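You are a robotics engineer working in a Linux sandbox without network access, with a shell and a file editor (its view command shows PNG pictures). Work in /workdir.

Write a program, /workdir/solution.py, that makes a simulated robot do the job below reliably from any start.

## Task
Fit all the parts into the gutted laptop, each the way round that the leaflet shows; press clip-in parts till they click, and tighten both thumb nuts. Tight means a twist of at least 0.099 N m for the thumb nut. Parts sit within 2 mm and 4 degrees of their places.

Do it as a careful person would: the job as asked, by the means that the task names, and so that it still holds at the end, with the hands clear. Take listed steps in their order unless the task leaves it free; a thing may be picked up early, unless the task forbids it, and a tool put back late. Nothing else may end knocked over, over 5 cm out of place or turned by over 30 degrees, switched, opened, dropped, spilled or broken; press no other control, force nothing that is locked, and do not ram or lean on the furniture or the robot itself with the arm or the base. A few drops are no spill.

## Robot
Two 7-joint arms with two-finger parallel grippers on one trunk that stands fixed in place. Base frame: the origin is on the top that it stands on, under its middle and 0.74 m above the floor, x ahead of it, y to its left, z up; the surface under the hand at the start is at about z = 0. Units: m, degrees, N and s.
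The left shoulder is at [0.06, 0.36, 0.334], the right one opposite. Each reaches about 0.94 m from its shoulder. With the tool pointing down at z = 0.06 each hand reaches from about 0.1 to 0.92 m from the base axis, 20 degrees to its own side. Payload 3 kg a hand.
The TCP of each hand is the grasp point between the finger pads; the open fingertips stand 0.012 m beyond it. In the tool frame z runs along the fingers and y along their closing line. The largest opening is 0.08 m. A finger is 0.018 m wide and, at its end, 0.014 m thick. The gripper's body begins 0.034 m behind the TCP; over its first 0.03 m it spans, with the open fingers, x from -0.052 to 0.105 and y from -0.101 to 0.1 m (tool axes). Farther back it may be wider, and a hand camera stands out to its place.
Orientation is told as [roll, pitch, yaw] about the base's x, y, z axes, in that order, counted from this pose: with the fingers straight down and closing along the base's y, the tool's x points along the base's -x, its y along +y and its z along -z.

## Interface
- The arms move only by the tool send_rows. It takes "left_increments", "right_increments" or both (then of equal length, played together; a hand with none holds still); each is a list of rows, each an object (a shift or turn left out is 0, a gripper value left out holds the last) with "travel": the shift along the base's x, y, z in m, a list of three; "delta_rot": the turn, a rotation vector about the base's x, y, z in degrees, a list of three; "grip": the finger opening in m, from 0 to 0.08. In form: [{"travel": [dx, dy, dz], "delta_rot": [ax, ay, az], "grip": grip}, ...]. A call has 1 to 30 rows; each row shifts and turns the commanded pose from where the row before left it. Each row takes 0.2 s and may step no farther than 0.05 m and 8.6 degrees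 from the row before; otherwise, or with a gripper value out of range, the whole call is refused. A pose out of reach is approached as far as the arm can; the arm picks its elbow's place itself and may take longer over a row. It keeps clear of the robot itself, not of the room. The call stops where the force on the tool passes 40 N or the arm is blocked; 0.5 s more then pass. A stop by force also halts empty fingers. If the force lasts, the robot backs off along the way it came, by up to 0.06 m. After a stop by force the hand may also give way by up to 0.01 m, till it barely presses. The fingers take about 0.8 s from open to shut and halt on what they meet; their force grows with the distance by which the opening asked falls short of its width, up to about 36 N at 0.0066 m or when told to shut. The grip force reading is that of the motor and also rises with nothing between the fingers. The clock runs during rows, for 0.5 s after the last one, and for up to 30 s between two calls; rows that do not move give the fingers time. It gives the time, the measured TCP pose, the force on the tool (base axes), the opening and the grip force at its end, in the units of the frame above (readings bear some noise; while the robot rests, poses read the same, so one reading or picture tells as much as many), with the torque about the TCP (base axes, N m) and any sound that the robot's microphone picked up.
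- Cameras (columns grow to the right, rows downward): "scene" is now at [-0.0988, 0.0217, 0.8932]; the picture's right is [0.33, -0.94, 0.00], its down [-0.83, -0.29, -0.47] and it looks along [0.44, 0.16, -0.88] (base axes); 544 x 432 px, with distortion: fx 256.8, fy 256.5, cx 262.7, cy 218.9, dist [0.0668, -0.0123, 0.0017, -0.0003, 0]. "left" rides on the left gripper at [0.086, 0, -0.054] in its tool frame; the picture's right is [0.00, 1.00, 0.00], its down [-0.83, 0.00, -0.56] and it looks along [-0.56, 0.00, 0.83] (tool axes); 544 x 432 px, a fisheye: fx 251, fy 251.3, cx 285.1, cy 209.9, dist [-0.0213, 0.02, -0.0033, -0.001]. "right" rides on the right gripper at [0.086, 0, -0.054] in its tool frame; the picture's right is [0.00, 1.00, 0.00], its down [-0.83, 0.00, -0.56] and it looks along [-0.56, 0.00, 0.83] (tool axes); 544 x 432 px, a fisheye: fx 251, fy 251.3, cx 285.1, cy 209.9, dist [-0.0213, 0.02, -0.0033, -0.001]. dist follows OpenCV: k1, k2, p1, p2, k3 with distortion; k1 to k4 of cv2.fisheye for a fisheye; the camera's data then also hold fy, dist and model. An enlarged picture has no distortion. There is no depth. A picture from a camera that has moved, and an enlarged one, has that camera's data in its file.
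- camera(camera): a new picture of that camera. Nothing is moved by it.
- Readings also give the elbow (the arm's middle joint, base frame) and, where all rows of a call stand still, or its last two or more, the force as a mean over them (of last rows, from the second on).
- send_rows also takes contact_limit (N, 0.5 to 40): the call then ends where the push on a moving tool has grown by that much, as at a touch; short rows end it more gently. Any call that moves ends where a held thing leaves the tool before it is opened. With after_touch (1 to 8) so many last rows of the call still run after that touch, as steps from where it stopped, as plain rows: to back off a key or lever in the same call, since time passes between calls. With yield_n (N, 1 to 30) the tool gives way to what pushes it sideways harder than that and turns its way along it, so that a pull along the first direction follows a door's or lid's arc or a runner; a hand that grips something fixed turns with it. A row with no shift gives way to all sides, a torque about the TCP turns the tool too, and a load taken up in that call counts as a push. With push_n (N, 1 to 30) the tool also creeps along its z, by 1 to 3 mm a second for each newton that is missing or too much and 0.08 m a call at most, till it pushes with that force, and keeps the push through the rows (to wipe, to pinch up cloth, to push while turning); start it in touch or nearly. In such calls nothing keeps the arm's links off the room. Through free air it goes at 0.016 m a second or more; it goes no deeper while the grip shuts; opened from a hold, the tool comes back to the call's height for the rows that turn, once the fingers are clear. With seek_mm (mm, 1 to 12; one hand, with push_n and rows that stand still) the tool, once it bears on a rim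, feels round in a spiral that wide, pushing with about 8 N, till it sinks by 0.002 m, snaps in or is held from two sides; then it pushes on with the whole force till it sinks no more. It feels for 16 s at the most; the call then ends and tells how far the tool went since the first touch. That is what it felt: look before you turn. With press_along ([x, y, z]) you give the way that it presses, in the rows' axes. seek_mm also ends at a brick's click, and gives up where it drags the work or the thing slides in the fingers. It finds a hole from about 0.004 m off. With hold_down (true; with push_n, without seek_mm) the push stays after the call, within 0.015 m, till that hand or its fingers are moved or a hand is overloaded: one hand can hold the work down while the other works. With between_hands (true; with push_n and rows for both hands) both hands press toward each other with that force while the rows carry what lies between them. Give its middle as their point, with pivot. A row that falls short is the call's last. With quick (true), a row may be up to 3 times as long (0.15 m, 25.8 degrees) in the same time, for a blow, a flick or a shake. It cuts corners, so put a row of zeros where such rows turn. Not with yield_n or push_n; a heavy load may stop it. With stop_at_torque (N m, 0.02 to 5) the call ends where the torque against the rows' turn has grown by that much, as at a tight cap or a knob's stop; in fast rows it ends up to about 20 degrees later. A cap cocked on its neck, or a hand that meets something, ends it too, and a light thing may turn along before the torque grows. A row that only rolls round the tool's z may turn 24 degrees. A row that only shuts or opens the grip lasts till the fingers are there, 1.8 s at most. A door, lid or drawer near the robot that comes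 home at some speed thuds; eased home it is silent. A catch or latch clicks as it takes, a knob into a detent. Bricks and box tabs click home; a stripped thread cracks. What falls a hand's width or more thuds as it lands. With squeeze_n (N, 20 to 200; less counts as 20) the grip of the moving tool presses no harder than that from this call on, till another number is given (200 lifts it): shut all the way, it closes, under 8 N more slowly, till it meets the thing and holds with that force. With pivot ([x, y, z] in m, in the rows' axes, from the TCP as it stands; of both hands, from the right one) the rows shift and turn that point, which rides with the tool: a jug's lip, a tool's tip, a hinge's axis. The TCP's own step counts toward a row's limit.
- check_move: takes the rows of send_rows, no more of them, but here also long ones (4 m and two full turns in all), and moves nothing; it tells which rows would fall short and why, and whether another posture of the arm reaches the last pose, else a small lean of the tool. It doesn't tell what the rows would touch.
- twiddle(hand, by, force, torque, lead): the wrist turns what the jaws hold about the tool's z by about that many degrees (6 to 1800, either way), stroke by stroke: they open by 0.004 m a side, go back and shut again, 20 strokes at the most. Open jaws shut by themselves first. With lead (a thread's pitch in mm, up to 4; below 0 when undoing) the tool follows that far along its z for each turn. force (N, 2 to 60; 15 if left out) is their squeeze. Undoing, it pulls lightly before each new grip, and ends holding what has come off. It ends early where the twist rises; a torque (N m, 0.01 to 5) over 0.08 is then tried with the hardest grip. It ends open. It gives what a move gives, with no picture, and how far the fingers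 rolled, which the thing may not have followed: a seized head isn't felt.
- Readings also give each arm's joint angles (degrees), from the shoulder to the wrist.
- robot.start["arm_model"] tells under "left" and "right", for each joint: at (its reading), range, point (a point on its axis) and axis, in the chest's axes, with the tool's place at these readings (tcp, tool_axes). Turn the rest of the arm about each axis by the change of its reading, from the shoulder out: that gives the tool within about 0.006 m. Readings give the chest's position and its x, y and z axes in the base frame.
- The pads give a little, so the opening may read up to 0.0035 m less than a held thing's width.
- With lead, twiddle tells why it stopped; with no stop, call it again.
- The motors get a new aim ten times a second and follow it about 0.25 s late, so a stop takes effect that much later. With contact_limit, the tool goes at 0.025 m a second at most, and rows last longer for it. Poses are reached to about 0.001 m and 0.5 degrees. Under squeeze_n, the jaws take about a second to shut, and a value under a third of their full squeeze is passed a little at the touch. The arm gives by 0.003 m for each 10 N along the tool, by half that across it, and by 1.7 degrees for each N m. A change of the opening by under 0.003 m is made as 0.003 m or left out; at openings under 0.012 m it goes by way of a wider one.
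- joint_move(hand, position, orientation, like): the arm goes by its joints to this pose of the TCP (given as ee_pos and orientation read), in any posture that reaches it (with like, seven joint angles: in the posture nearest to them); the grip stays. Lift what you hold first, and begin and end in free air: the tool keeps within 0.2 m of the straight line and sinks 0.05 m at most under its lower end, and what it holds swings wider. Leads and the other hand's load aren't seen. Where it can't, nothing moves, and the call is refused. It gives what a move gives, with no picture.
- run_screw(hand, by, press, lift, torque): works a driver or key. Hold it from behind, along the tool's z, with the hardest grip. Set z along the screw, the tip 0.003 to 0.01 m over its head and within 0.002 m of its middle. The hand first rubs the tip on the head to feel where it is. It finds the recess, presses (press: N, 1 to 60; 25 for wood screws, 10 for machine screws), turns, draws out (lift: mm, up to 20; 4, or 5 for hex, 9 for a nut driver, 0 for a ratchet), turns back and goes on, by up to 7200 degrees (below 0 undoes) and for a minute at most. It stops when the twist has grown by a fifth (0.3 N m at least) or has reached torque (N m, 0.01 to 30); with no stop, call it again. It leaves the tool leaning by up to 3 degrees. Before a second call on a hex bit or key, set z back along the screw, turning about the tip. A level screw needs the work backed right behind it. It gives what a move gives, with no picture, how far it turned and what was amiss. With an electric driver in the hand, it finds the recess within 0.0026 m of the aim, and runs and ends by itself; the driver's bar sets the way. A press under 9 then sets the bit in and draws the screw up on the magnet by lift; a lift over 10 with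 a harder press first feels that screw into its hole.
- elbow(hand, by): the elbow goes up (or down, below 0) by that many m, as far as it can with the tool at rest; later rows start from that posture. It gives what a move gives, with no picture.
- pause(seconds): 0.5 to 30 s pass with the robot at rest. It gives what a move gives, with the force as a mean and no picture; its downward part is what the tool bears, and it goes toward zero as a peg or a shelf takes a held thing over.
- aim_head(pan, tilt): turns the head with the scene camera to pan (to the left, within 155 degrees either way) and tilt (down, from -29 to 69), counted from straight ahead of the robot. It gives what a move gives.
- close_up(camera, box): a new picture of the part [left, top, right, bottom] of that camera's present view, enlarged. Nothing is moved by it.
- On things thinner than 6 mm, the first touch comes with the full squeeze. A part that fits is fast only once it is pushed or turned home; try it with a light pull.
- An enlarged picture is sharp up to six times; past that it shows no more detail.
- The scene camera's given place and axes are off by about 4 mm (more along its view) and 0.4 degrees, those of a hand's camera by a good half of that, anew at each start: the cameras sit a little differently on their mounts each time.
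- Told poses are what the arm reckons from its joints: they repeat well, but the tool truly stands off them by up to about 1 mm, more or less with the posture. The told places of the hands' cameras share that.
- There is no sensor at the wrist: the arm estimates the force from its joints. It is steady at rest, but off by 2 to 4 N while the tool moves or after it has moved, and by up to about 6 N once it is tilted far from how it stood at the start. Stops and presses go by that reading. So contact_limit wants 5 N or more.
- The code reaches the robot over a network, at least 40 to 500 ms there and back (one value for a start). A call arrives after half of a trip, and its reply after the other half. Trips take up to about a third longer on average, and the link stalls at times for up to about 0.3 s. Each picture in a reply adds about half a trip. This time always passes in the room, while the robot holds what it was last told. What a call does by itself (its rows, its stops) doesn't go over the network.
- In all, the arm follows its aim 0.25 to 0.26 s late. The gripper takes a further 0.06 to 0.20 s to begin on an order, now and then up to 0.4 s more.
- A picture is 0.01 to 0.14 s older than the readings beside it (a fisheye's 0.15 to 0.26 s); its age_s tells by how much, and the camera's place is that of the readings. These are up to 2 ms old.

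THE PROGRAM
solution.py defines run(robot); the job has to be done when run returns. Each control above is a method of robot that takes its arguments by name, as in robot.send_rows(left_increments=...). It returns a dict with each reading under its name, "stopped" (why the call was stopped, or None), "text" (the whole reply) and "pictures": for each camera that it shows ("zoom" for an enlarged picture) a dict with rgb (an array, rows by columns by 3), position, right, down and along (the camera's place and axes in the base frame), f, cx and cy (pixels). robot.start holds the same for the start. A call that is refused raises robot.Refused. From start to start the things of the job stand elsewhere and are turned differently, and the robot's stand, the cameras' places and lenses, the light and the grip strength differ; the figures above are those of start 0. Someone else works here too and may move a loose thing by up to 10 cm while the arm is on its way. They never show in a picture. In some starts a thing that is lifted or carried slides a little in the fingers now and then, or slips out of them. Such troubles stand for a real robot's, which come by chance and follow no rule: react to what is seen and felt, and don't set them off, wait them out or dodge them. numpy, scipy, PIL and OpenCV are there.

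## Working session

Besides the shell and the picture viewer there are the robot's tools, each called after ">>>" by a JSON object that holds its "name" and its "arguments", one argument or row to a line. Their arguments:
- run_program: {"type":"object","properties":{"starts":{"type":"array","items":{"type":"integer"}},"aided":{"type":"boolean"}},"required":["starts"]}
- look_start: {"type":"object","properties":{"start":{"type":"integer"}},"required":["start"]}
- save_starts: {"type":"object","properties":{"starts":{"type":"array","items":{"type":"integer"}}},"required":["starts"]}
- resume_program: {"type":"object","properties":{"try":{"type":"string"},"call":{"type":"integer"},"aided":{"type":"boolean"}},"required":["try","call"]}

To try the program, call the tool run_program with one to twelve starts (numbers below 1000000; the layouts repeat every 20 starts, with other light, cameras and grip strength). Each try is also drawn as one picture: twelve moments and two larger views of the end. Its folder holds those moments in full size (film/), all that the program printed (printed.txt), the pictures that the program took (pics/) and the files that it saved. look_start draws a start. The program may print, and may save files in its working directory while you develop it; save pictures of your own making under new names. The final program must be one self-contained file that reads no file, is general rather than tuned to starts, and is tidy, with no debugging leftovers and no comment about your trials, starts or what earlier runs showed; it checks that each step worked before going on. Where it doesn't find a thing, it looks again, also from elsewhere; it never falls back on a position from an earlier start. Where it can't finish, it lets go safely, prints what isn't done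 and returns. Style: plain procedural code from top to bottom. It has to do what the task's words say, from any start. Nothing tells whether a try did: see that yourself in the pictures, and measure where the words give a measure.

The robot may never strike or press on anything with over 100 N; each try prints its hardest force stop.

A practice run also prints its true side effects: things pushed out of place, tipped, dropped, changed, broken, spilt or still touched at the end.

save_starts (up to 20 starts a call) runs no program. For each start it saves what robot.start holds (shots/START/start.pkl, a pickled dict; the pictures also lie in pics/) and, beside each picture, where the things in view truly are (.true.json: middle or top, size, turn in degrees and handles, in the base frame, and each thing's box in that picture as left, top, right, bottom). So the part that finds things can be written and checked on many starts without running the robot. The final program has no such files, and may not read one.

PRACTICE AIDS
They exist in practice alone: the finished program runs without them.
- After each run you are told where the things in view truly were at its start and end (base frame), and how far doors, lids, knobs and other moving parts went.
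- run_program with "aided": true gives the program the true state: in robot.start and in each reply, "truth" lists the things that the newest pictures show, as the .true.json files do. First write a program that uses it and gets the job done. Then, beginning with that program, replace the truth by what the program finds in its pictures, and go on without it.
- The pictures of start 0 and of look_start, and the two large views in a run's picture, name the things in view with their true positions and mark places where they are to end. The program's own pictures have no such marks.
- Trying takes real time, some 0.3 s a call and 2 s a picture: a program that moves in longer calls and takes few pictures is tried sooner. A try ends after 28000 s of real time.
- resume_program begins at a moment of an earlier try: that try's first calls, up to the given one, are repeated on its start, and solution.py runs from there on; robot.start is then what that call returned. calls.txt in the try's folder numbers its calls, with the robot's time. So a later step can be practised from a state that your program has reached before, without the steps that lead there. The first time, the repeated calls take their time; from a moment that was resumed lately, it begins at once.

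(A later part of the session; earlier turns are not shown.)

```bash
cd /workdir; cat src/60_locating.py
```

```text
# ---------------------------------------------------------------- where the things are

laptop = {"fitted": [], "lost": False, "slid": np.zeros(3)}     # also its pose, and its relief seen from above
seen = {}       # for each kind of part, where loose ones seem to be, the surest first: (score, pose)
step = {"absent": []}       # the step in hand: what has failed where, and how far the part has got
DRIFT = doubt(0.25, 0.2, 0.05, 0.08)        # what a move of the arm adds to the doubt about a thing's pose


def moved(model, pose, sharp=True):
    return [dict(shape, rim=shape["rim"] @ pose[:2, :2].T + pose[:2, 3], low=shape["low"] + pose[2, 3],
                 high=shape["high"] + pose[2, 3], sharp=shape["sharp"] and sharp) for shape in model]


def corners(model):
    return np.vstack([np.c_[shape["rim"], np.full(len(shape["rim"]), shape[level])]
                      for shape in model for level in ("low", "high")])


def levelled(pose, level):
    return flat(pose[0, 3], pose[1, 3], level, heading(pose))


def tilt(pose):
    return np.degrees(np.arccos(min(1, abs(pose[2, 2]))))


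def within(kind, pose, point, margin=0.0):
    rim = MODELS[kind][0]["rim"]
    return (np.abs(carry(inv(pose), point)[..., :2]) < rim.max(0) + margin).all(-1)


def in_laptop(point, margin=0.0):
    return "pose" in laptop and within("laptop", laptop["pose"], point, margin)


def add_to_laptop(shapes):
    """Let the laptop's model grow by what has been fitted."""
    MODELS["laptop"] = MODELS["laptop"] + shapes
    laptop["relief"] = np.maximum(paint(MODELS["laptop"], lambda p: p[..., :2] / MM + 200, (400, 400))[1], 0)


def ground_at(points):
    """The height of the table, or of the laptop and its fitted parts, under each point."""
    return sample(laptop["relief"], carry(inv(laptop["pose"]), points)[:, :2] / MM + 200, cv2.INTER_NEAREST)[:, 0]


def could_lie(kind, pose):
    """Whether a loose part can be here: on the table, and not in the place of a fitted twin."""
    twins = [laptop["pose"] @ place for name, place in laptop["fitted"] if name == kind]
    return pose[0, 3] > room["front"] - 0.02 and room_gap(pose[None, :3, 3])[0] > 0 \
        and all(apart(pose, twin) > 0.015 for twin in twins)


def with_backdrop(view):
    """Note with the view how the laptop alone would look in it."""
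    if "backdrop" not in view:
        view["backdrop"] = paint(MODELS["laptop"], lambda p: project(view, carry(laptop["pose"], p)),
                                 view["hidden"].shape)[0]
        view["expected"] = dict(view, rgb=view["backdrop"] / arms[view["hand"]]["gain"], maps={})
    return view


def outline_fit(kind, pose, view, aslant):
    """Fit a thing roughly, lying level or perhaps on something: (share of its edges found, pose)."""
    reach = max(3 * MM, radius(MODELS[kind]) / 20)
    level, _, share = fit(MODELS[kind], pose, doubt(4, 5, 4 if kind == "main board" else 0.5, 6), view, reach)
    tried = [(share, level)]
    if aslant and share < 0.7:
        for x, y in ((0, 0), (12, 0), (-12, 0), (0, 12), (0, -12)):
            tilted, _, share = fit(MODELS[kind], pose @ frame(axes=turn(x, y)), doubt(4, 5, 8, 6), view, reach)
            tried.append((share - 0.05, tilted))
    return max(tried, key=lambda t: t[0])


def sightings(kind, views, near, reach):
    """Where the views show a loose thing of this kind, on the table or in the laptop, surest first: (score, pose)."""
    level = max(near[2, 3], 0) if near is not None else TRAY if kind in CARDS else 5 * MM * (kind == "main board")
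    found = []
    for view, inside in itertools.product(views, (False, True)):
        start = flat(*(view["point"] if near is None else near[:3, 3])[:2], TRAY if inside else level, -90)
        if not inside or in_laptop(start[:3, 3], reach):
            for score, pose in search(kind, view, start, reach, 40 if kind == "laptop" else 180)[:12]:
                if could_lie(kind, pose) and in_laptop(pose[:3, 3]) == inside:
                    usual = search(kind, with_backdrop(view)["expected"], pose, 4 * MM, 5) if inside else []
                    found.append((score - (usual[0][0] if usual else 0), pose, view))
    checked = []
    for rank, (score, pose, view) in enumerate(sorted(found, key=lambda f: -f[0])[:12]):
        share, pose = outline_fit(kind, pose, view, rank < 3 and "pose" in laptop)
        checked.append((score * share * 0.5 ** sum(apart(pose, place) < 0.012 for place in step["absent"]), pose))
    distinct = []
    for score, pose in sorted(checked, key=lambda f: -f[0]):
        if score > 0.15 and all(apart(pose, better) > 0.015 for _, better in distinct):
            distinct.append((score, pose))
    return distinct


def find_leaflet():
    """Find the leaflet's foot: a strip of light paper, as long as the sheet is wide, with bare table before it."""
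    found, bright = [], [np.float32(view["rgb"] @ arms[view["hand"]]["gain"] > 3 * 135) for view in room["views"]]
    for yaw in range(-110, -69):
        axes = flat(room["back"] - 0.26, (room["left"] + room["right"]) / 2, 0, yaw)
        ground = carry(axes, np.dstack(np.meshgrid(np.arange(-1, 1, 0.003), np.arange(-0.2, 0.2, 0.003), 0)))
        table, paper, count = 0, 0, 0.01
        for view, light in zip(room["views"], bright):
            pixels = project(view, ground)
            shown = sample(1 - view["hidden"], pixels, cv2.INTER_NEAREST) * (ground[..., 0] < room["back"] - 0.05)
            table = np.maximum(table, shown * sample(likeness(view, TABLE), pixels / 2))
            paper, count = paper + shown * sample(light, pixels), count + shown
        strip = int(LEAFLET / 0.003), 3
        score = cv2.blur(table, strip)[:-3] * cv2.blur(paper / count * (1 - table), strip)[3:]
        row, column = np.unravel_index(score.argmax(), score.shape)
        found.append((score.max(), flat(*ground[row + 2, column], yaw)))
    score, foot = max(found, key=lambda f: f[0])
    if score < 0.15:
        raise Trouble("the leaflet is not in sight")
    room["leaflet"] = foot


def take_stock(robot, kinds, turned=0):
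    """Survey the table and note where the things of these kinds seem to be."""
    survey(robot, turned)
    if "leaflet" not in room:
        find_leaflet()
    larger = []
    for kind in sorted(kinds, key=lambda k: -radius(MODELS[k])):
        found = [(score * (0.4 if any(within(*thing, pose[:3, 3]) for thing in larger) else 1), pose)
                 for score, pose in sightings(kind, room["views"], None, 0.25)]
        seen[kind] = sorted(found, key=lambda f: -f[0])[:4]
        larger += [(kind, pose) for _, pose in seen[kind][:1] if kind != "laptop"]


def settle(kind, pose, view):
    """Fit a loose thing closely; where it seems to lie flat on the table or on the tray, use that knowledge."""
    model, eye = MODELS[kind], view["pose"][:3, 3]
    pose, spread, share = fit(model, pose, doubt(3, 4, 3, 4), view, 2.5 * MM)
    tried = [(share - (0.2 if kind == "main board" else 0.35), (pose, spread, share))]
    top = carry(pose, (0, 0, model[0]["high"]))
    levels = [] if in_laptop(pose[:3, 3]) else [0, TRAY] if kind in CARDS else [0]
    for level in np.add(levels, arms[view["hand"]]["level"]):
        x, y, _ = eye + (top - eye) * (eye[2] - level - model[0]["high"]) / (eye[2] - top[2])
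        found = fit(model, flat(x, y, level, heading(pose)), doubt(1.5, 0.35, 0.15, 2), view, 1.2 * MM)
        tried.append((found[2] - 0.02 * abs(pose[2, 3] - level) / (MM + 2 * np.sqrt(spread[2, 2])), found))
    return max(tried, key=lambda t: t[0])[1]


def look_over(robot, point, height, reach, turned=0):
    """A view of a point from above, by the handier arm that can get there; None if neither can."""
    for hand in sorted(HANDS, key=lambda h: strain(h, point)):
        try:
            overlook(robot, hand, point, height, turned)
            return picture_of(robot, hand, point, reach)
        except Trouble as trouble:
            print(f"Looking with the other hand: {trouble}.")
    return None


def strain(hand, point):
    return abs(norm(arms[hand]["points"][0, :2] - point[:2]) - 0.46) + 0.08 * arms[hand]["parked"]


def locate(robot, kind):
    """Find a loose part from close by: where it was last seen, and failing that anywhere on the table."""
    doubtful = []
    if len(step["absent"]) % 3 == 2:
        seen[kind] = []
    for turned, least in ((None, 0.28), (90, 0.17), (-90, 0.17)):
        if turned is not None:
            print(f"Looking all over the table for the {kind}.")
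            take_stock(robot, [kind], turned)
            seen[kind] = sorted(seen[kind] + doubtful, key=lambda f: -f[0])[:4]
        while seen[kind]:
            near = seen[kind].pop(0)[1]
            for aside, height in ((0, 0.2), (100, 0.16)):
                view = look_over(robot, near[:3, 3], height, 0.16, aside)
                found = sightings(kind, [with_backdrop(view)], near, 0.13) if view else []
                good = [pose for score, pose in found if score > max(least, 0.7 * found[0][0])]
                if good:
                    pose = min(good, key=lambda p: apart(p, near))
                    seen[kind] = [(1, pose)] + [(s, p) for s, p in seen[kind] if apart(p, pose) > 0.015]
                    return settle(kind, pose, view)[0], view
                doubtful += found[:1]
    raise Trouble(f"the {kind} is nowhere to be seen")


def find_laptop(robot):
    """Find the laptop anew, by its rim and by whatever is fitted in it; give the view of it."""
    for turned in (0, 90, -90):
        view = look_over(robot, laptop["pose"][:3, 3], OVER_ALL, 0.3, turned)
        if not view:
            continue
        for _, pose in search("laptop", view, levelled(laptop["pose"], 0), 0.13, 40)[:3] + [(0, laptop["pose"])]:
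            pose = fit(MODELS["laptop"], pose, doubt(8, 3, 0.3, 3), view, 9 * MM)[0]
            pose, _, share = fit(MODELS["laptop"], pose, doubt(3, 2, 0.3, 1), view, 2.5 * MM)
            if share > 0.5:
                laptop["pose"] = pose
                measure_laptop(look_over(robot, pose[:3, 3], 0.15, 0.15, turned) or view, doubt(2.5, 1, 0.2, 0.6))
                return view
    raise Trouble("the laptop is not to be found")


def measure_laptop(view, spread, covered=()):
    """Correct the laptop's pose by a view in which it should be near where it was; give the covariance."""
    reach = 2 * np.sqrt(spread[0, 0]) + 0.6 * MM
    pose, unsure, share = fit(MODELS["laptop"] + list(covered), laptop["pose"], spread, view, reach)
    laptop["lost"] = share < 0.27
    if laptop["lost"]:
        raise Trouble("the laptop is not where it was")
    laptop["pose"] = pose
    return unsure


def calibrate(robot, hand):
    """View the laptop from several sides, feel its floor, and work out how the camera truly sits on the hand."""
    spots = carry(laptop["pose"], np.array([(85, -70, 0), (85, 35, 0), (-15, 35, 0), (-44, -70, 0)]) * MM)
    spot = min(spots, key=lambda point: strain(hand, point) + (not has_way(hand, upright(*point[:2], 0.03, 0))) / 10)
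    plain, place, views = bearing_of(hand, spot), laptop["pose"], []
    for aside, height, ahead in ((0, 0.25, 0.05), (30, 0.15, 0.06), (80, 0.09, -0.02), (150, 0.12, -0.04),
                                 (-40, 0.12, -0.05), (-160, 0.12, -0.04), (-80, 0.09, -0.02), (0, 0.075, 0)):
        pose = upright(*carry(flat(*spot[:2], height, plain + aside), (-ahead, 0, 0)), plain + aside)
        if has_way(hand, pose):
            go(robot, hand, [pose])
            views.append(picture_of(robot, hand, spot, 0.16))
    above = go(robot, hand, [upright(*spot[:2], CRUISE, plain + aside) for aside in (0, 45, -45, 90, -90)])
    grip(robot, hand, 0)
    floor = raised(above, 10 * MM + TIP - CRUISE)
    glide(robot, hand, raised(floor, 0.022))
    level = lower(robot, hand, raised(floor, -4 * MM), steer=False) - 4 * MM
    glide(robot, hand, above)
    grip(robot, hand, 0.08)
    views.append(picture_of(robot, hand, spot, 0.16))
    place, mount, laptop["lost"] = levelled(place, level), np.eye(4), True
    if abs(level) > 3 * MM:
        raise Trouble(f"the {hand} hand does not feel the laptop's floor")
    coarse, fine = doubt(6, 4, 0.4, 1), doubt(2, 2, 0.4, 0.5)
    for spread, reach in ((coarse, 9 * MM), (fine, 2.5 * MM), (fine, MM)):
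        measured = []
        for view in views:
            view["pose"] = view["told"] @ mount
            pose, unsure, share = fit(MODELS["laptop"], place, spread, view, reach)
            if share > 0.3:
                measured.append((view["told"], inv(view["pose"]) @ pose, inv(np.linalg.cholesky(unsure + DRIFT))))

        def misses(x):
            truly = place @ flat(x[6], x[7], 0, x[8] / DEGREE)
            return np.concatenate([x[:6] / (5 * MM, 5 * MM, 5 * MM, 0.006, 0.006, 0.006)] + [
                scale @ difference(inv(told @ nudge(x[:6]) @ relative) @ truly) for told, relative, scale in measured])

        x = least_squares(misses, np.zeros(9), loss="soft_l1", x_scale=MM).x
        place, mount = place @ flat(x[6], x[7], 0, x[8] / DEGREE), nudge(x[:6])
    if len(measured) < max(3, len(views) - 2) or share < 0.3:
        raise Trouble(f"the {hand} camera does not see the laptop where it was")
    arms[hand].update(mount=mount, level=level, true=True)
    laptop.update(pose=place, lost=False)
```

```bash
cd /workdir; cat src/70_handling.py
```

```text
# ---------------------------------------------------------------- choosing how to take a part

LEANS = (0, 15, -15, 28, -24, -33, 38, 46)      # how the tool may lean over the table, the mildest first


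def spare_depth(kind, tip):
    """By how much fingertips may stay over their aim and still hold the part."""
    return min(4, SIDES.get(kind, MODELS[kind][0]["high"] / MM) - tip - 1) * MM


def grips(kind):
    """Each way to hold a part while it is fitted: the tool's pose on the part, the width, how early to let go."""
    leans = LEANS[:1 if kind == "thumb nut" else 3 if kind in CARDS else 4]
    for rank, (x, y, line, width, tip, early) in enumerate(GRIPS[kind]):
        for flip, lean in itertools.product((0, 180), leans):
            tool = flat(x * MM, y * MM, tip * MM, flip + 90 * (line == "x"))
            yield {"cost": 2 * min(rank, 1) + rank / 2 + abs(lean) / 5, "exact": True, "early": early * MM,
                   "tool": tool @ tips_at(4 * MM * np.sign(lean), 0, 0, 0, lean), "spare": spare_depth(kind, tip),
                   "width": width * MM, "opening": (width + (8 if kind == "main board" else 12)) * MM}


def rough_grips(kind):
    """Ways to hold a part just to move it: leaning, by its very end, or with one finger sweeping it to the other."""
    for x, y, wide, deep, tip in HANDLES[kind]:
        small, thin = max(wide, deep) < 21 and len(HANDLES[kind]) == 1, kind in CARDS
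        for yaw, lean, (along, aside) in itertools.product(
                range(0, 360, 15), LEANS[:3] if thin else LEANS,
                ((0, 0), (0.5, 0), (-0.5, 0), (1, 0), (-1, 0), (0, 0.5), (0, -0.5), (0, 1), (0, -1))):
            shares = np.abs(turn(z=yaw)[:2, :2]) * (wide, deep) * MM
            (length, width), facing = shares.sum(1), shares[0, int(45 < yaw % 180 < 135)]
            askew = 0 if kind in ROUND else 45 - abs(yaw % 90 - 45)
            reach = max(0, facing - length / 2 - (0.012 if length > 0.06 else 2 * MM if lean or thin else -2 * MM))
            if kind in ROUND:
                width, reach = wide * MM, 3 * MM
            most_askew = (45 * small if not along else 0) + 15 * (length < 0.06)
            if width < 0.069 and not (thin and aside) and askew <= most_askew:
                slack = abs(aside) * (0.068 - width)
                tool = flat(x * MM, y * MM, tip * MM, yaw) @ tips_at(
                    along * reach + 4 * MM * np.sign(lean), np.sign(aside) * slack / 2, 0, 0, lean)
                yield {"cost": abs(lean) / 10 + 3 * along ** 2 + 4 * abs(aside) + askew / 10, "exact": False,
                       "tool": tool, "spare": spare_depth(kind, tip), "width": width, "opening": width + 0.012 + slack}


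def touches(kind, leans):
    """Ways to set the shut fingertips on a thing's top."""
    x, y, top, wide, deep = np.array(TOPS[kind]) * MM
    for yaw, lean, dx, dy in itertools.product(range(0, 360, 30), leans, (0, 1, -1), (0, 1, -1)):
        yield {"cost": abs(lean) / 8 + 3 * abs(dx) + 3 * abs(dy), "spare": 0, "opening": 0,
               "tool": tips_at(x + dx * wide, y + dy * deep, top, yaw, lean)}


def for_either_hand(holds):
    return sorted(((hold["cost"] + 0.5 * arms[hand]["parked"], hand, hold) for hold in holds for hand in HANDS),
                  key=lambda option: option[0])


def narrowed(kind, options):
    """The same options for a part that lies among other things, with the fingers barely open as well."""
    margin = (2.4 if kind in HEMMED_IN else 4) * MM
    narrow = [(cost + 1.5, hand, dict(hold, opening=hold["width"] + margin)) for cost, hand, hold in options
              if hold["opening"] < hold["width"] + 0.013]
    return sorted(options + narrow, key=lambda option: option[0])


def variants(kind, pose):
    return [pose @ flat(0, 0, 0, spin) for spin in range(0, 360, ALIKE_AFTER.get(kind, 360))]


def undersides(tool, opening):
    """Points under the open fingertips, and under the hand's body where that comes as low."""
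    tips = [(x, side * (opening / 2 + y), TIP) for x in (-0.008, 0, 0.008) for y in (0, 0.004, 0.008, 0.013)
            for side in (1, -1)]
    body = carry(tool, HAND_BALLS[:9, :3])[:, None] + HAND_BALLS[:9, 3, None, None] * np.array(
        [(0, 0, -1), (0.7, 0, -0.7), (-0.7, 0, -0.7), (0, 0.7, -0.7), (0, -0.7, -0.7)])
    return np.vstack([carry(tool, tips), body.reshape(-1, 3)])


def effort(hand, pose, hover, opening):
    """How awkward it is to come down to a pose; infinite where the hand cannot."""
    gap = hand_gap(pose, opening)
    joints = next(postures(hand, hover, pose, spare=0), None) if gap > 0 else None
    if joints is None:
        return np.inf
    beyond = np.maximum(0, [(abs(joints[0]) - 100) / 10, (50 - joints[3]) / 10, (joints[3] - 160) / 8, 8 - gap / MM])
    return abs(joints[4]) / 50 + abs(joints[6] + 45) / 300 + beyond.sum()


def setback(hand, tool):
    """The cost of a pose of the tool for being like those that have failed in this step."""
    misses = [(who, difference(inv(tool) @ failed)) for who, failed in step["failed"]]
    return sum((3 + 3 * (who == hand)) * max(0, 1 - norm(miss[:3]) / 0.04 - norm(miss[3:]) / 0.8)
               for who, miss in misses)


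def hindrance(kind, part, hold, view):
    """The cost of what is under the hand in a grip, as far as it is known or seen."""
    tool = part @ hold["tool"]
    points = undersides(tool, hold["opening"])
    blocked = (ground_at(points) + laptop["pose"][2, 3] - points[:, 2])[in_laptop(points)].max(initial=0)
    cost = blocked / MM + 10 * (blocked > hold["spare"] + MM)
    low = points[(points[:, 2] < 0.018) & ~within(kind, part, points, 3 * MM)]
    if view and len(low) and part[2, 3] < 5 * MM:
        bare = sample(likeness(view, TABLE), project(view, low * (1, 1, 0)) / 2, beyond=0.5)
        cost += step["wary"] * np.sum(1 - np.minimum(1, 2 * bare))
    return cost


def seatings(kind, seat, pose):
    """The grips with which each hand can set the part in its seat, with the laptop at this pose: (cost, hand, grip)."""
    found = []
    for cost, hand, hold in for_either_hand(grips(kind)):
        tool = pose @ seat @ hold["tool"]
        cost += effort(hand, tool, at_height(tool, CRUISE), hold["width"] + 4 * MM) + setback(hand, tool) / 2
        if np.isfinite(cost) and arms[hand]["true"]:
            found.append((cost, hand, hold))
    return sorted(found, key=lambda option: option[0])


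def best_plan(kind, parts, options, view=None, limit=np.inf):
    """The cheapest of the options (cost, hand, grip) on any of the part's like poses: (cost, hand, part, grip)."""
    best = limit, None, None, None
    for (cost, hand, hold), part in itertools.product(options, parts):
        tool = part @ hold["tool"]
        if cost < best[0] - 0.3:
            cost += hindrance(kind, part, hold, view) + setback(hand, tool)
        if cost < best[0] - 0.3:
            cost += effort(hand, tool, backed(tool, CRUISE), hold["opening"])
        if cost < best[0] - 0.3 and has_way(hand, backed(tool, CRUISE), tool):
            best = cost, hand, part, hold
    return best


def cramped_grip(kind, part, view):
    """The grip that leaves the arm most room in a narrow place, with the way there: (hand, grip), or None."""
    found = []
    for cost, hand, hold in for_either_hand(rough_grips(kind)):
        tool = part @ hold["tool"]
        gap = min(hand_gap(tool, hold["opening"]), 0.012)
        if gap > 3 * MM and hindrance(kind, part, hold, view) < 8:
            for least, joints in odd_postures(hand, backed(tool, tool[2, 3] + 0.026), tool):
                if least > 4 * MM and balls(hand, joints)[:, 0].min() > room["front"] - 0.14:
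                    found.append((cost + setback(hand, tool) - min(gap, least) / MM, hand, hold, joints))
    for _, hand, hold, joints in sorted(found, key=lambda f: f[0])[:12]:
        way = winding_route(hand, joints)
        if way:
            return hand, dict(hold, way=way)
    return None


def clear_place(robot, hand, kind, part, hold, options):
    """A pose on the bare table where this hand can lay the part, and from which it can then be fitted; or None."""
    low, high = corners(MODELS[kind]).min(0), corners(MODELS[kind]).max(0)
    foot = np.array(list(itertools.product(*np.linspace(low, high, 7).T[:2], [0])))
    middle = np.mean([arms[h]["points"][0, 1] for h in (hand, options[0][1])])
    areas = [np.array([0.38, y, 0]) for y in np.arange(room["right"] + 0.2, room["left"] - 0.15, 0.2)]
    ends = np.array([part, laptop["pose"] @ step["seat"]])[:, :3, 3]
    for area in sorted(areas, key=lambda a: abs(a[1] - middle) + norm(a - ends, axis=1).sum())[:6]:
        view = None if in_laptop(area, -0.05) else look_over(robot, area, OVER_ALL, 0.3)
        if not view:
            continue
        grid = np.dstack(np.meshgrid(*[np.arange(-0.3, 0.3, 0.004)] * 2, 0)) + area
        table = (likeness(view, TABLE) > 0.3) & (view["hidden"][::2, ::2] == 0)
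        bare = sample(np.uint8(table), project(view, grid) / 2)
        away = 0.004 * cv2.distanceTransform(np.pad(cv2.medianBlur(bare, 3), 1), cv2.DIST_L2, 3)[1:-1, 1:-1]
        spots, places = sorted(grid[::7, ::7][away[::7, ::7] > 0.03], key=lambda s: norm(s - area)), []
        for spot, yaw in itertools.product(spots, range(0, 360, 45)):
            place = flat(spot[0], spot[1], arms[hand]["level"], yaw) @ frame(-foot.mean(0))
            covered = carry(place, foot)
            if sample(away, (covered - grid[0, 0])[:, :2] / 0.004).min() > 0.025 and elbow_room(covered) > 0.04:
                places.append(place)
        for place in places[:300]:
            if best_plan(kind, [place], [(0, hand, hold)], view, 3)[1] \
                    and best_plan(kind, [place], options, view, options[0][0] + 3)[1]:
                return place
    return None


# ---------------------------------------------------------------- taking and setting down a part

def view_of(robot, hand, kind, pose):
    middle = carry(pose, corners(MODELS[kind]).mean(0))
    return with_backdrop(picture_of(robot, hand, middle, 1.15 * radius(MODELS[kind]) + 0.012))


def pick(robot, hand, kind, part, hold):
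    """Look at the part from above and from the grip's own side, close on it, and lift it."""
    def aim(height):
        tool = part @ hold["tool"]
        return backed(tool, tool[2, 3] + height)

    step["failed"].append((hand, aim(0)))
    hover = backed(aim(0), CRUISE + 0.01)
    if "way" in hold:
        wind_in(robot, hand, hold["way"])
    else:
        go(robot, hand, [at_height(hover @ frame((-ahead, 0, 0)), hover[2, 3]) for ahead in (0.06, 0.03, 0, -0.03)])
    grip(robot, hand, hold["opening"] + 0.02)
    view = view_of(robot, hand, kind, part)
    part, spread, share = settle(kind, part, view)
    if share < 0.35 or not search(kind, view, part, 2 * MM, 2):
        step["failed"][-1] = None, aim(0)
        step["absent"].append(part)
        raise Trouble(f"the {kind} is not where it was")
    if "way" not in hold:
        go(robot, hand, [backed(aim(0), CRUISE)], aim(0))
    glide(robot, hand, aim(0.026), pace=0.015)
    lower(robot, hand, aim(0.016), 10 * MM)
    part, spread, share = fit(MODELS[kind], part, spread + DRIFT, view_of(robot, hand, kind, part), 1.5 * MM)
    if share < 0.3 and hold["exact"]:
        raise Trouble(f"the {kind} is not where it was")
    grip(robot, hand, hold["opening"])
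    if lower(robot, hand, aim(0), 3.5 * MM) > hold["spare"]:
        step["wary"] *= 4
        raise Trouble(f"the fingers met something on their way to the {kind}")
    grip(robot, hand, hold["width"] + 1.5 * MM)
    grip(robot, hand, hold["width"] - 2 * MM)
    gap = grip(robot, hand, 0)
    if gap < 5 * MM or hold["exact"] and not -4.5 * MM < gap - hold["width"] < 1.5 * MM:
        grip(robot, hand, hold["opening"])
        raise Trouble(f"the fingers did not close on the {kind}")
    in_hand = inv(tool_pose(hand)) @ part
    rim = carry(in_hand, corners(MODELS[kind]))
    rim = rim[np.argmax(rim @ np.array(list(itertools.product((-1, 1), repeat=3))).T, axis=0)]
    arms[hand]["load"] = dict(hold, kind=kind, taken=in_hand, pose=in_hand, home=tool_pose(hand), gap=gap,
                              balls=np.c_[rim, np.full(8, 4 * MM)])
    seen[kind].pop(0)
    glide(robot, hand, backed(tool_pose(hand), tool_pose(hand)[2, 3] + 0.012), pace=0.004)
    rise(robot, hand)
    check_load(robot, hand)
    step["failed"].pop()


def play(in_hand, *sigmas):
    """The covariance of a held part's pose, from millimetres and degrees along the tool's axes at the fingertips."""
    back, arm = in_hand[:3, :3].T, np.cross(np.eye(3), in_hand[:3, 3] - (0, 0, TIP))
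    change = np.block([[back, -back @ arm], [0 * back, back]]) * np.multiply(sigmas, [MM] * 3 + [DEGREE] * 3)
    return change @ change.T


def holding(hand):
    load = arms[hand]["load"]
    return load is not None and now[hand + "_finger_gap"] > max(2 * MM, load["gap"] - (4 * MM if load["exact"] else 1))


def check_load(robot, hand):
    """See how the part sits in the fingers: as it was taken, shifted by their closing, or slid."""
    load, tool = arms[hand]["load"], tool_pose(hand)
    if not holding(hand):
        raise Trouble(f"the {load['kind']} has slipped out")
    if not load["exact"]:
        return
    view, tried = view_of(robot, hand, load["kind"], tool @ load["taken"]), []
    for sigmas, reach, handicap in (((0.15, 0.3, 0.15, 0.5, 0.3, 0.4), 0.7, 0), ((0.2, 0.8, 0.4, 3, 0.5, 1.5), 2, 0.07),
                                    ((1.5, 0.8, 3, 3, 8, 1.5), 4, 0.25)):
        pose, _, share = fit(MODELS[load["kind"]], tool @ load["taken"], play(load["taken"], *sigmas), view, reach * MM)
        tried.append((share - handicap, handicap, inv(tool) @ pose))
    share, changed, load["pose"] = max(tried, key=lambda t: t[0])
    if share < 0.25 or tilt(load["tool"] @ load["pose"]) > 7:
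        raise Trouble(f"the {load['kind']} has slid too far in the fingers")
    if changed:
        load["taken"] = load["pose"]


def check_laptop(robot, hand, point, spread, covered=()):
    """Measure the laptop's pose from where the hand is; give the covariance."""
    camera, load = carry(tool_pose(hand), CAMERA[:3, 3]), arms[hand]["load"]
    view = picture_of(robot, hand, point + 0.3 * (camera - point) * (1, 1, 0), 0.12)
    for shape in MODELS[load["kind"]][:3] if load else []:
        hide(view, carry(tool_pose(hand) @ load["pose"], corners([shape])), 5)
    return measure_laptop(view, spread, covered)


def set_in(robot, hand, seat, resting):
    """Carry the held part over its seat, line it up by sight, and lower it till it rests; give how high it stays."""
    load = arms[hand]["load"]

    def aim(height):
        tool = laptop["pose"] @ seat @ inv(load["pose"])
        askew = np.degrees(np.arcsin(tool[2, 1])) * (load["kind"] in CARDS)
        return raised(tool @ frame((0, 0, TIP), turn(x=askew)) @ frame((0, 0, -TIP)), height)

    def line_up(unsure):
        check_load(robot, hand)
        return check_laptop(robot, hand, (laptop["pose"] @ seat)[:3, 3], unsure) + DRIFT

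    step["failed"].append((hand, laptop["pose"] @ seat @ load["tool"]))
    go(robot, hand, [at_height(aim(0), CRUISE)], aim(0))
    unsure = line_up(doubt(1.5, 0.6, 0.15, 0.3))
    glide(robot, hand, aim(0.03), pace=0.01)
    lower(robot, hand, aim(0.022), 4 * MM)
    unsure = line_up(unsure)
    lower(robot, hand, aim(0.011), 4 * MM)
    for x, y in np.array([(0, 0), (0, 0), (0.8, 0), (-0.8, 0), (0, 0.8), (0, -0.8)]) * MM:
        unsure = line_up(unsure)
        lower(robot, hand, frame((x, y, 0)) @ aim(max(4 * MM, resting + 1.5 * MM)), 1.5 * MM)
        left = lower(robot, hand, aim(load["early"]), 1.5 * MM, steer=False) + load["early"]
        if left < resting:
            return left
        glide(robot, hand, raised(tool_pose(hand), 0.013 - left), pace=0.004)
    laptop["lost"] = True
    raise Trouble(f"the {load['kind']} does not go into its place")


def let_go(robot, hand, room_to_open):
    grip(robot, hand, max(0.015, arms[hand]["load"]["width"] + 2 * room_to_open))
    arms[hand]["load"] = None
    glide(robot, hand, raised(tool_pose(hand), 0.018), pace=0.006)


def lay_down(robot, hand, tool):
    """Lower the held part till it stands, with the tool at this pose, and leave it there."""
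    load = arms[hand]["load"]
    go(robot, hand, [backed(tool, CRUISE)], tool)
    glide(robot, hand, backed(tool, tool[2, 3] + 0.016), pace=0.01)
    lower(robot, hand, tool)
    seen[load["kind"]].insert(0, (1, tool_pose(hand) @ load["pose"]))
    let_go(robot, hand, 4 * MM)


def come_down(robot, kind, pose, holds):
    """Bring a hand's shut fingertips just over their place in the handiest of these holds: (hand, the tool's pose)."""
    _, hand, _, hold = best_plan(kind, [pose], for_either_hand(holds))
    if not hand:
        raise Trouble(f"no hand can touch the {kind}")
    tool = pose @ hold["tool"]
    step["failed"].append((hand, tool))
    go(robot, hand, [backed(tool, CRUISE)], tool)
    grip(robot, hand, 0)
    glide(robot, hand, backed(tool, tool[2, 3] + 0.014), pace=0.015)
    lower(robot, hand, backed(tool, tool[2, 3] + 6 * MM), 4 * MM)
    return hand, tool


def press(robot, kind, place):
    """Press a part in its place; tell whether it is home."""
    hand, tool = come_down(robot, kind, laptop["pose"] @ place, touches(kind, LEANS[:4]))
    rest = force(hand)
    lower(robot, hand, raised(tool, -2.5 * MM), steer=False)
    gap = push(robot, hand, rest, 32 if kind in CLIP_IN else 12, step["heard"]) - tool[2, 3]
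    glide(robot, hand, backed(tool, tool[2, 3] + 0.02), pace=0.01)
    return snapped(step["heard"]) if kind in CLIP_IN else gap < 1.5 * MM


def elbow_room(points):
    """How far the nearest of these points is from the room's things, the arms' feet and the table's edge."""
    feet = np.array([arms[hand]["points"][0, :2] for hand in HANDS])
    return min(room_gap(points).min(), norm(points[:, None, :2] - feet, axis=2).min() - 0.09,
               points[:, 0].min() - room["front"])


def crowding(points):
    """How badly a part with these corners is hemmed in."""
    return -elbow_room(points) - elbow_room(points.mean(0, keepdims=True)) + 0.1 * in_laptop(points, 0.01).any()


def draw_out(robot, kind, part):
    """Bear on a part that cannot be gripped where it lies and draw it toward the open table."""
    hand, tool = come_down(robot, kind, part, touches(kind, LEANS))
    rim, shifts = carry(part, corners(MODELS[kind])), [turn(z=way) @ (0.05, 0, 0) for way in range(0, 360, 20)]
    lower(robot, hand, raised(tool, -2.5 * MM), steer=False)
    for shift in sorted(shifts, key=lambda s: crowding(rim + s))[:6]:
        joints = solve(hand, frame(shift) @ tool, posture(hand))
        if joints is not None and min(hand_gap(frame(share * shift) @ tool, 0) for share in (0.2, 0.5, 1)) > 0:
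            send(robot, hand, rows_to(hand, frame(shift) @ tool_pose(hand), 3 * MM), push_n=10, press_along=[0, 0, -1])
            break
    send(robot, hand, [{"travel": [0, 0, 6 * MM]}] * 3)
    rise(robot, hand)


def sweeps(kind, part, view):
    """Ways for the end of a speaker to push a part out over bare table: (cost, its pose, the shift)."""
    rim = carry(part, corners(MODELS[kind]))
    for way, side, far in itertools.product(range(0, 360, 5), (0, 180), (0.07, 0.11, 0.15)):
        ahead = turn(z=way)[:, 0]
        behind = ((rim - part[:3, 3]) @ ahead).min() - 0.018
        start = flat(*(part[:3, 3] + behind * ahead), way + side) @ frame((0, 0.013, 1.5 * MM))
        both = np.vstack([rim, carry(start, corners(MODELS["speaker"]))])
        swept = np.vstack([both + share * far * ahead for share in np.linspace(0, 1, 8)])
        if elbow_room(swept) > 2 * MM and not in_laptop(swept, 4 * MM).any():
            ground = swept[~within(kind, part, swept, 4 * MM)] * (1, 1, 0)
            bare = sample(likeness(view, TABLE), project(view, ground) / 2, beyond=0.5) > 0.2
            yield 50 * crowding(rim + far * ahead) - 10 * bare.mean(), start, far * ahead


def rake_plan(kind, part, view, speaker, sight):
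    """The best sweep for which a hand can take the speaker by its other end: (hand, its pose, grip, start, shift)."""
    ends, plans = [g for g in rough_grips("speaker") if g["tool"][1, 3] > 0.02 and g["opening"] < 0.04], []
    for (cost, start, shift), (more, hand, hold) in itertools.product(sweeps(kind, part, view), for_either_hand(ends)):
        low = np.array([point for point in undersides(start @ hold["tool"], 0.025) if point[2] < 0.035])
        near = sum(in_laptop(np.vstack([low, low + shift]), margin * MM).any() for margin in range(1, 7))
        if near < 6:
            plans.append((cost + more + near + setback(hand, start @ hold["tool"]), hand, hold, start, shift))
    for _, hand, hold, start, shift in sorted(plans, key=lambda plan: plan[0]):
        first, last = start @ hold["tool"], frame(shift) @ start @ hold["tool"]
        if hand_gap(first, 0.025) > 0 and has_way(hand, backed(first, CRUISE), first, last, backed(last, CRUISE)):
            pose = best_plan("speaker", variants("speaker", speaker), [(0, hand, hold)], sight)[2]
            if pose is not None:
                return hand, pose, hold, start, shift
    raise Trouble(f"the {kind} lies out of reach")


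def rake_out(robot, kind, part, view):
    """Push a small part that no finger can reach toward the open table with a speaker, and put that back."""
    hand, speaker, hold, start, shift = rake_plan(kind, part, view, *locate(robot, "speaker"))
    pick(robot, hand, "speaker", speaker, hold)
    tool = start @ hold["tool"]
    step["failed"].append((hand, tool))
    go(robot, hand, [backed(tool, CRUISE)], tool, frame(shift) @ tool)
    glide(robot, hand, backed(tool, tool[2, 3] + 0.016), pace=0.01)
    if lower(robot, hand, tool) > 3 * MM:
        raise Trouble(f"the speaker does not get down beside the {kind}")
    seen[kind].insert(0, (1, frame(shift) @ part))
    glide(robot, hand, frame(shift) @ tool, pace=0.005)
    glide(robot, hand, frame(0.9 * shift) @ tool, pace=0.005)
    lay_down(robot, hand, arms[hand]["load"]["home"])


def hooks(way):
    """Ways to set the shut fingertips inside the laptop's wall that leads when it slides this way."""
    wall = np.abs(turn(z=way)[:2, 0]) @ MODELS["laptop"][0]["rim"].max(0)
    for aside, flip in itertools.product((0.019, -0.019), (0, 180)):
        yield {"cost": 0, "spare": 0, "opening": 0,
               "tool": flat(0, 0, 0, way) @ tips_at(wall - 0.016, aside, 0.014, flip)}


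def slide_laptop(robot, steps):
    """Slide the laptop a little, over bare table, where that makes the seats of these steps easier to reach."""
    view, start = find_laptop(robot), laptop["pose"]
    rim = carry(start, edge_points([block(0, 0, 345, 235, 0, 0, FLOOR)])[::10, :3])

    def hardship(shift):
        swept = np.vstack([rim + share * shift for share in (0.5, 1)])
        bare = sample(likeness(view, TABLE), project(view, swept[~in_laptop(swept, 0.008)]) / 2) if shift.any() else 1
        costs = [seatings(kind, seat, frame(shift) @ start) for kind, seat in steps]
        return sum(c[0][0] if c else 30 for c in costs) + 25 * np.sum(bare < 0.15) / len(rim) \
            + 100 * (elbow_room(rim + shift) < min(0.005, elbow_room(rim)))

    best = hardship(np.zeros(3)) - 2, None, None
    for way, far in itertools.product(range(0, 360, 90), (SLIDE, 0.6 * SLIDE)):
        shift = turn(z=heading(start) + way) @ (far, 0, 0)
        holds = [hold for hold in hooks(way) if hand_gap(frame(1.1 * shift) @ start @ hold["tool"], 0) > 0]
        farther = norm(laptop["slid"] + shift) > 1.1 * SLIDE
        if (not farther or apart(frame(shift) @ start, laptop["home"]) < SLIDE) \
                and best_plan("laptop", [start], for_either_hand(holds), None, 6)[1]:
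            best = min(best, (hardship(shift) + 15 * farther, shift, holds), key=lambda option: option[0])
    _, shift, holds = best
    if holds:
        hand, tool = come_down(robot, "laptop", start, holds)
        if lower(robot, hand, tool) > 2 * MM:
            raise Trouble("the fingers do not get behind the laptop's wall")
        laptop["lost"], way = True, shift / norm(shift)
        for _ in range(8):
            gone = (tool_pose(hand) - tool)[:3, 3] @ way - 4 * MM
            if gone < norm(shift) - 3 * MM:
                send(robot, hand, rows_to(hand, frame((norm(shift) - gone) * way) @ tool_pose(hand), 2 * MM) + [{}])
        laptop["slid"] += gone * way
        send(robot, hand, [{"travel": (-2 * MM * way).tolist()}] * (1 if now["stopped"] else 4))
        rise(robot, hand)
        find_laptop(robot)


def screw_down(robot, hand, left):
    """Run the nut down its stud, of which so much is left, and tighten it; tell whether the twist was reached."""
    send(robot, hand, [{"delta_rot": [0, 0, -10]}] * 9)
    arms[hand]["load"], to_go = None, 360 * (left / PITCH + 2)
    while to_go > 0 and not now["stopped"]:
        now.update(robot.twiddle(hand=hand, by=float(np.clip(to_go, 120, 720)), lead=PITCH / MM, torque=TIGHT))
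        to_go -= max(now["fingers rolled"], 120)
    reached = "torque" in str(now["stopped"])
    now.update(robot.twiddle(hand=hand, by=120, lead=PITCH / MM, torque=1.25 * TIGHT, force=36))
    reached = reached or "torque" in str(now["stopped"])
    glide(robot, hand, raised(tool_pose(hand), 0.018), pace=0.006)
    return reached


def tighten_again(robot, seat, place):
    """Come down over a nut that stands on its stud and go on turning it; tell whether the twist was reached."""
    nut = laptop["pose"] @ frame(place[:3, 3])
    _, hand, _, hold = best_plan("thumb nut", [nut], for_either_hand(grips("thumb nut")))
    if not hand:
        raise Trouble("no hand reaches the thumb nut")
    tool = nut @ hold["tool"]
    go(robot, hand, [at_height(tool, CRUISE)], tool)
    grip(robot, hand, hold["width"] + 8 * MM)
    lower(robot, hand, tool)
    return screw_down(robot, hand, max(0, place[2, 3] - seat[2, 3]))


def inspect(robot, hand, kind, seat, over):
    """Where the part lies in the laptop, if that is in its seat and about so far over it; else None."""
    point, expected = (laptop["pose"] @ seat)[:3, 3], raised(seat, over)
    for turned in heading(tool_pose(hand)) - bearing_of(hand, point) + np.array([0, 120]):
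        overlook(robot, hand, point, 0.1, turned)
        grip(robot, hand, 0.06)
        check_laptop(robot, hand, point, doubt(1.2, 0.6, 0.15, 0.3), moved(MODELS[kind], expected, False))
        view = view_of(robot, hand, kind, laptop["pose"] @ expected)
        tried = [fit(MODELS[kind], laptop["pose"] @ raised(expected, more), doubt(1.5, 0.7, 1.5, 2), view, 2 * MM)
                 for more in ((0, 3 * MM, 6 * MM) if kind == "thumb nut" else (0,))]
        pose, _, share = max(tried, key=lambda t: t[2] - 20 * t[0][2, 3])
        place = inv(laptop["pose"]) @ pose
        if share > 0.42 and apart(place, seat) < 1.7 * MM and abs(heading(place)) < 3.5 and tilt(place) < 6:
            return place
    return None
```

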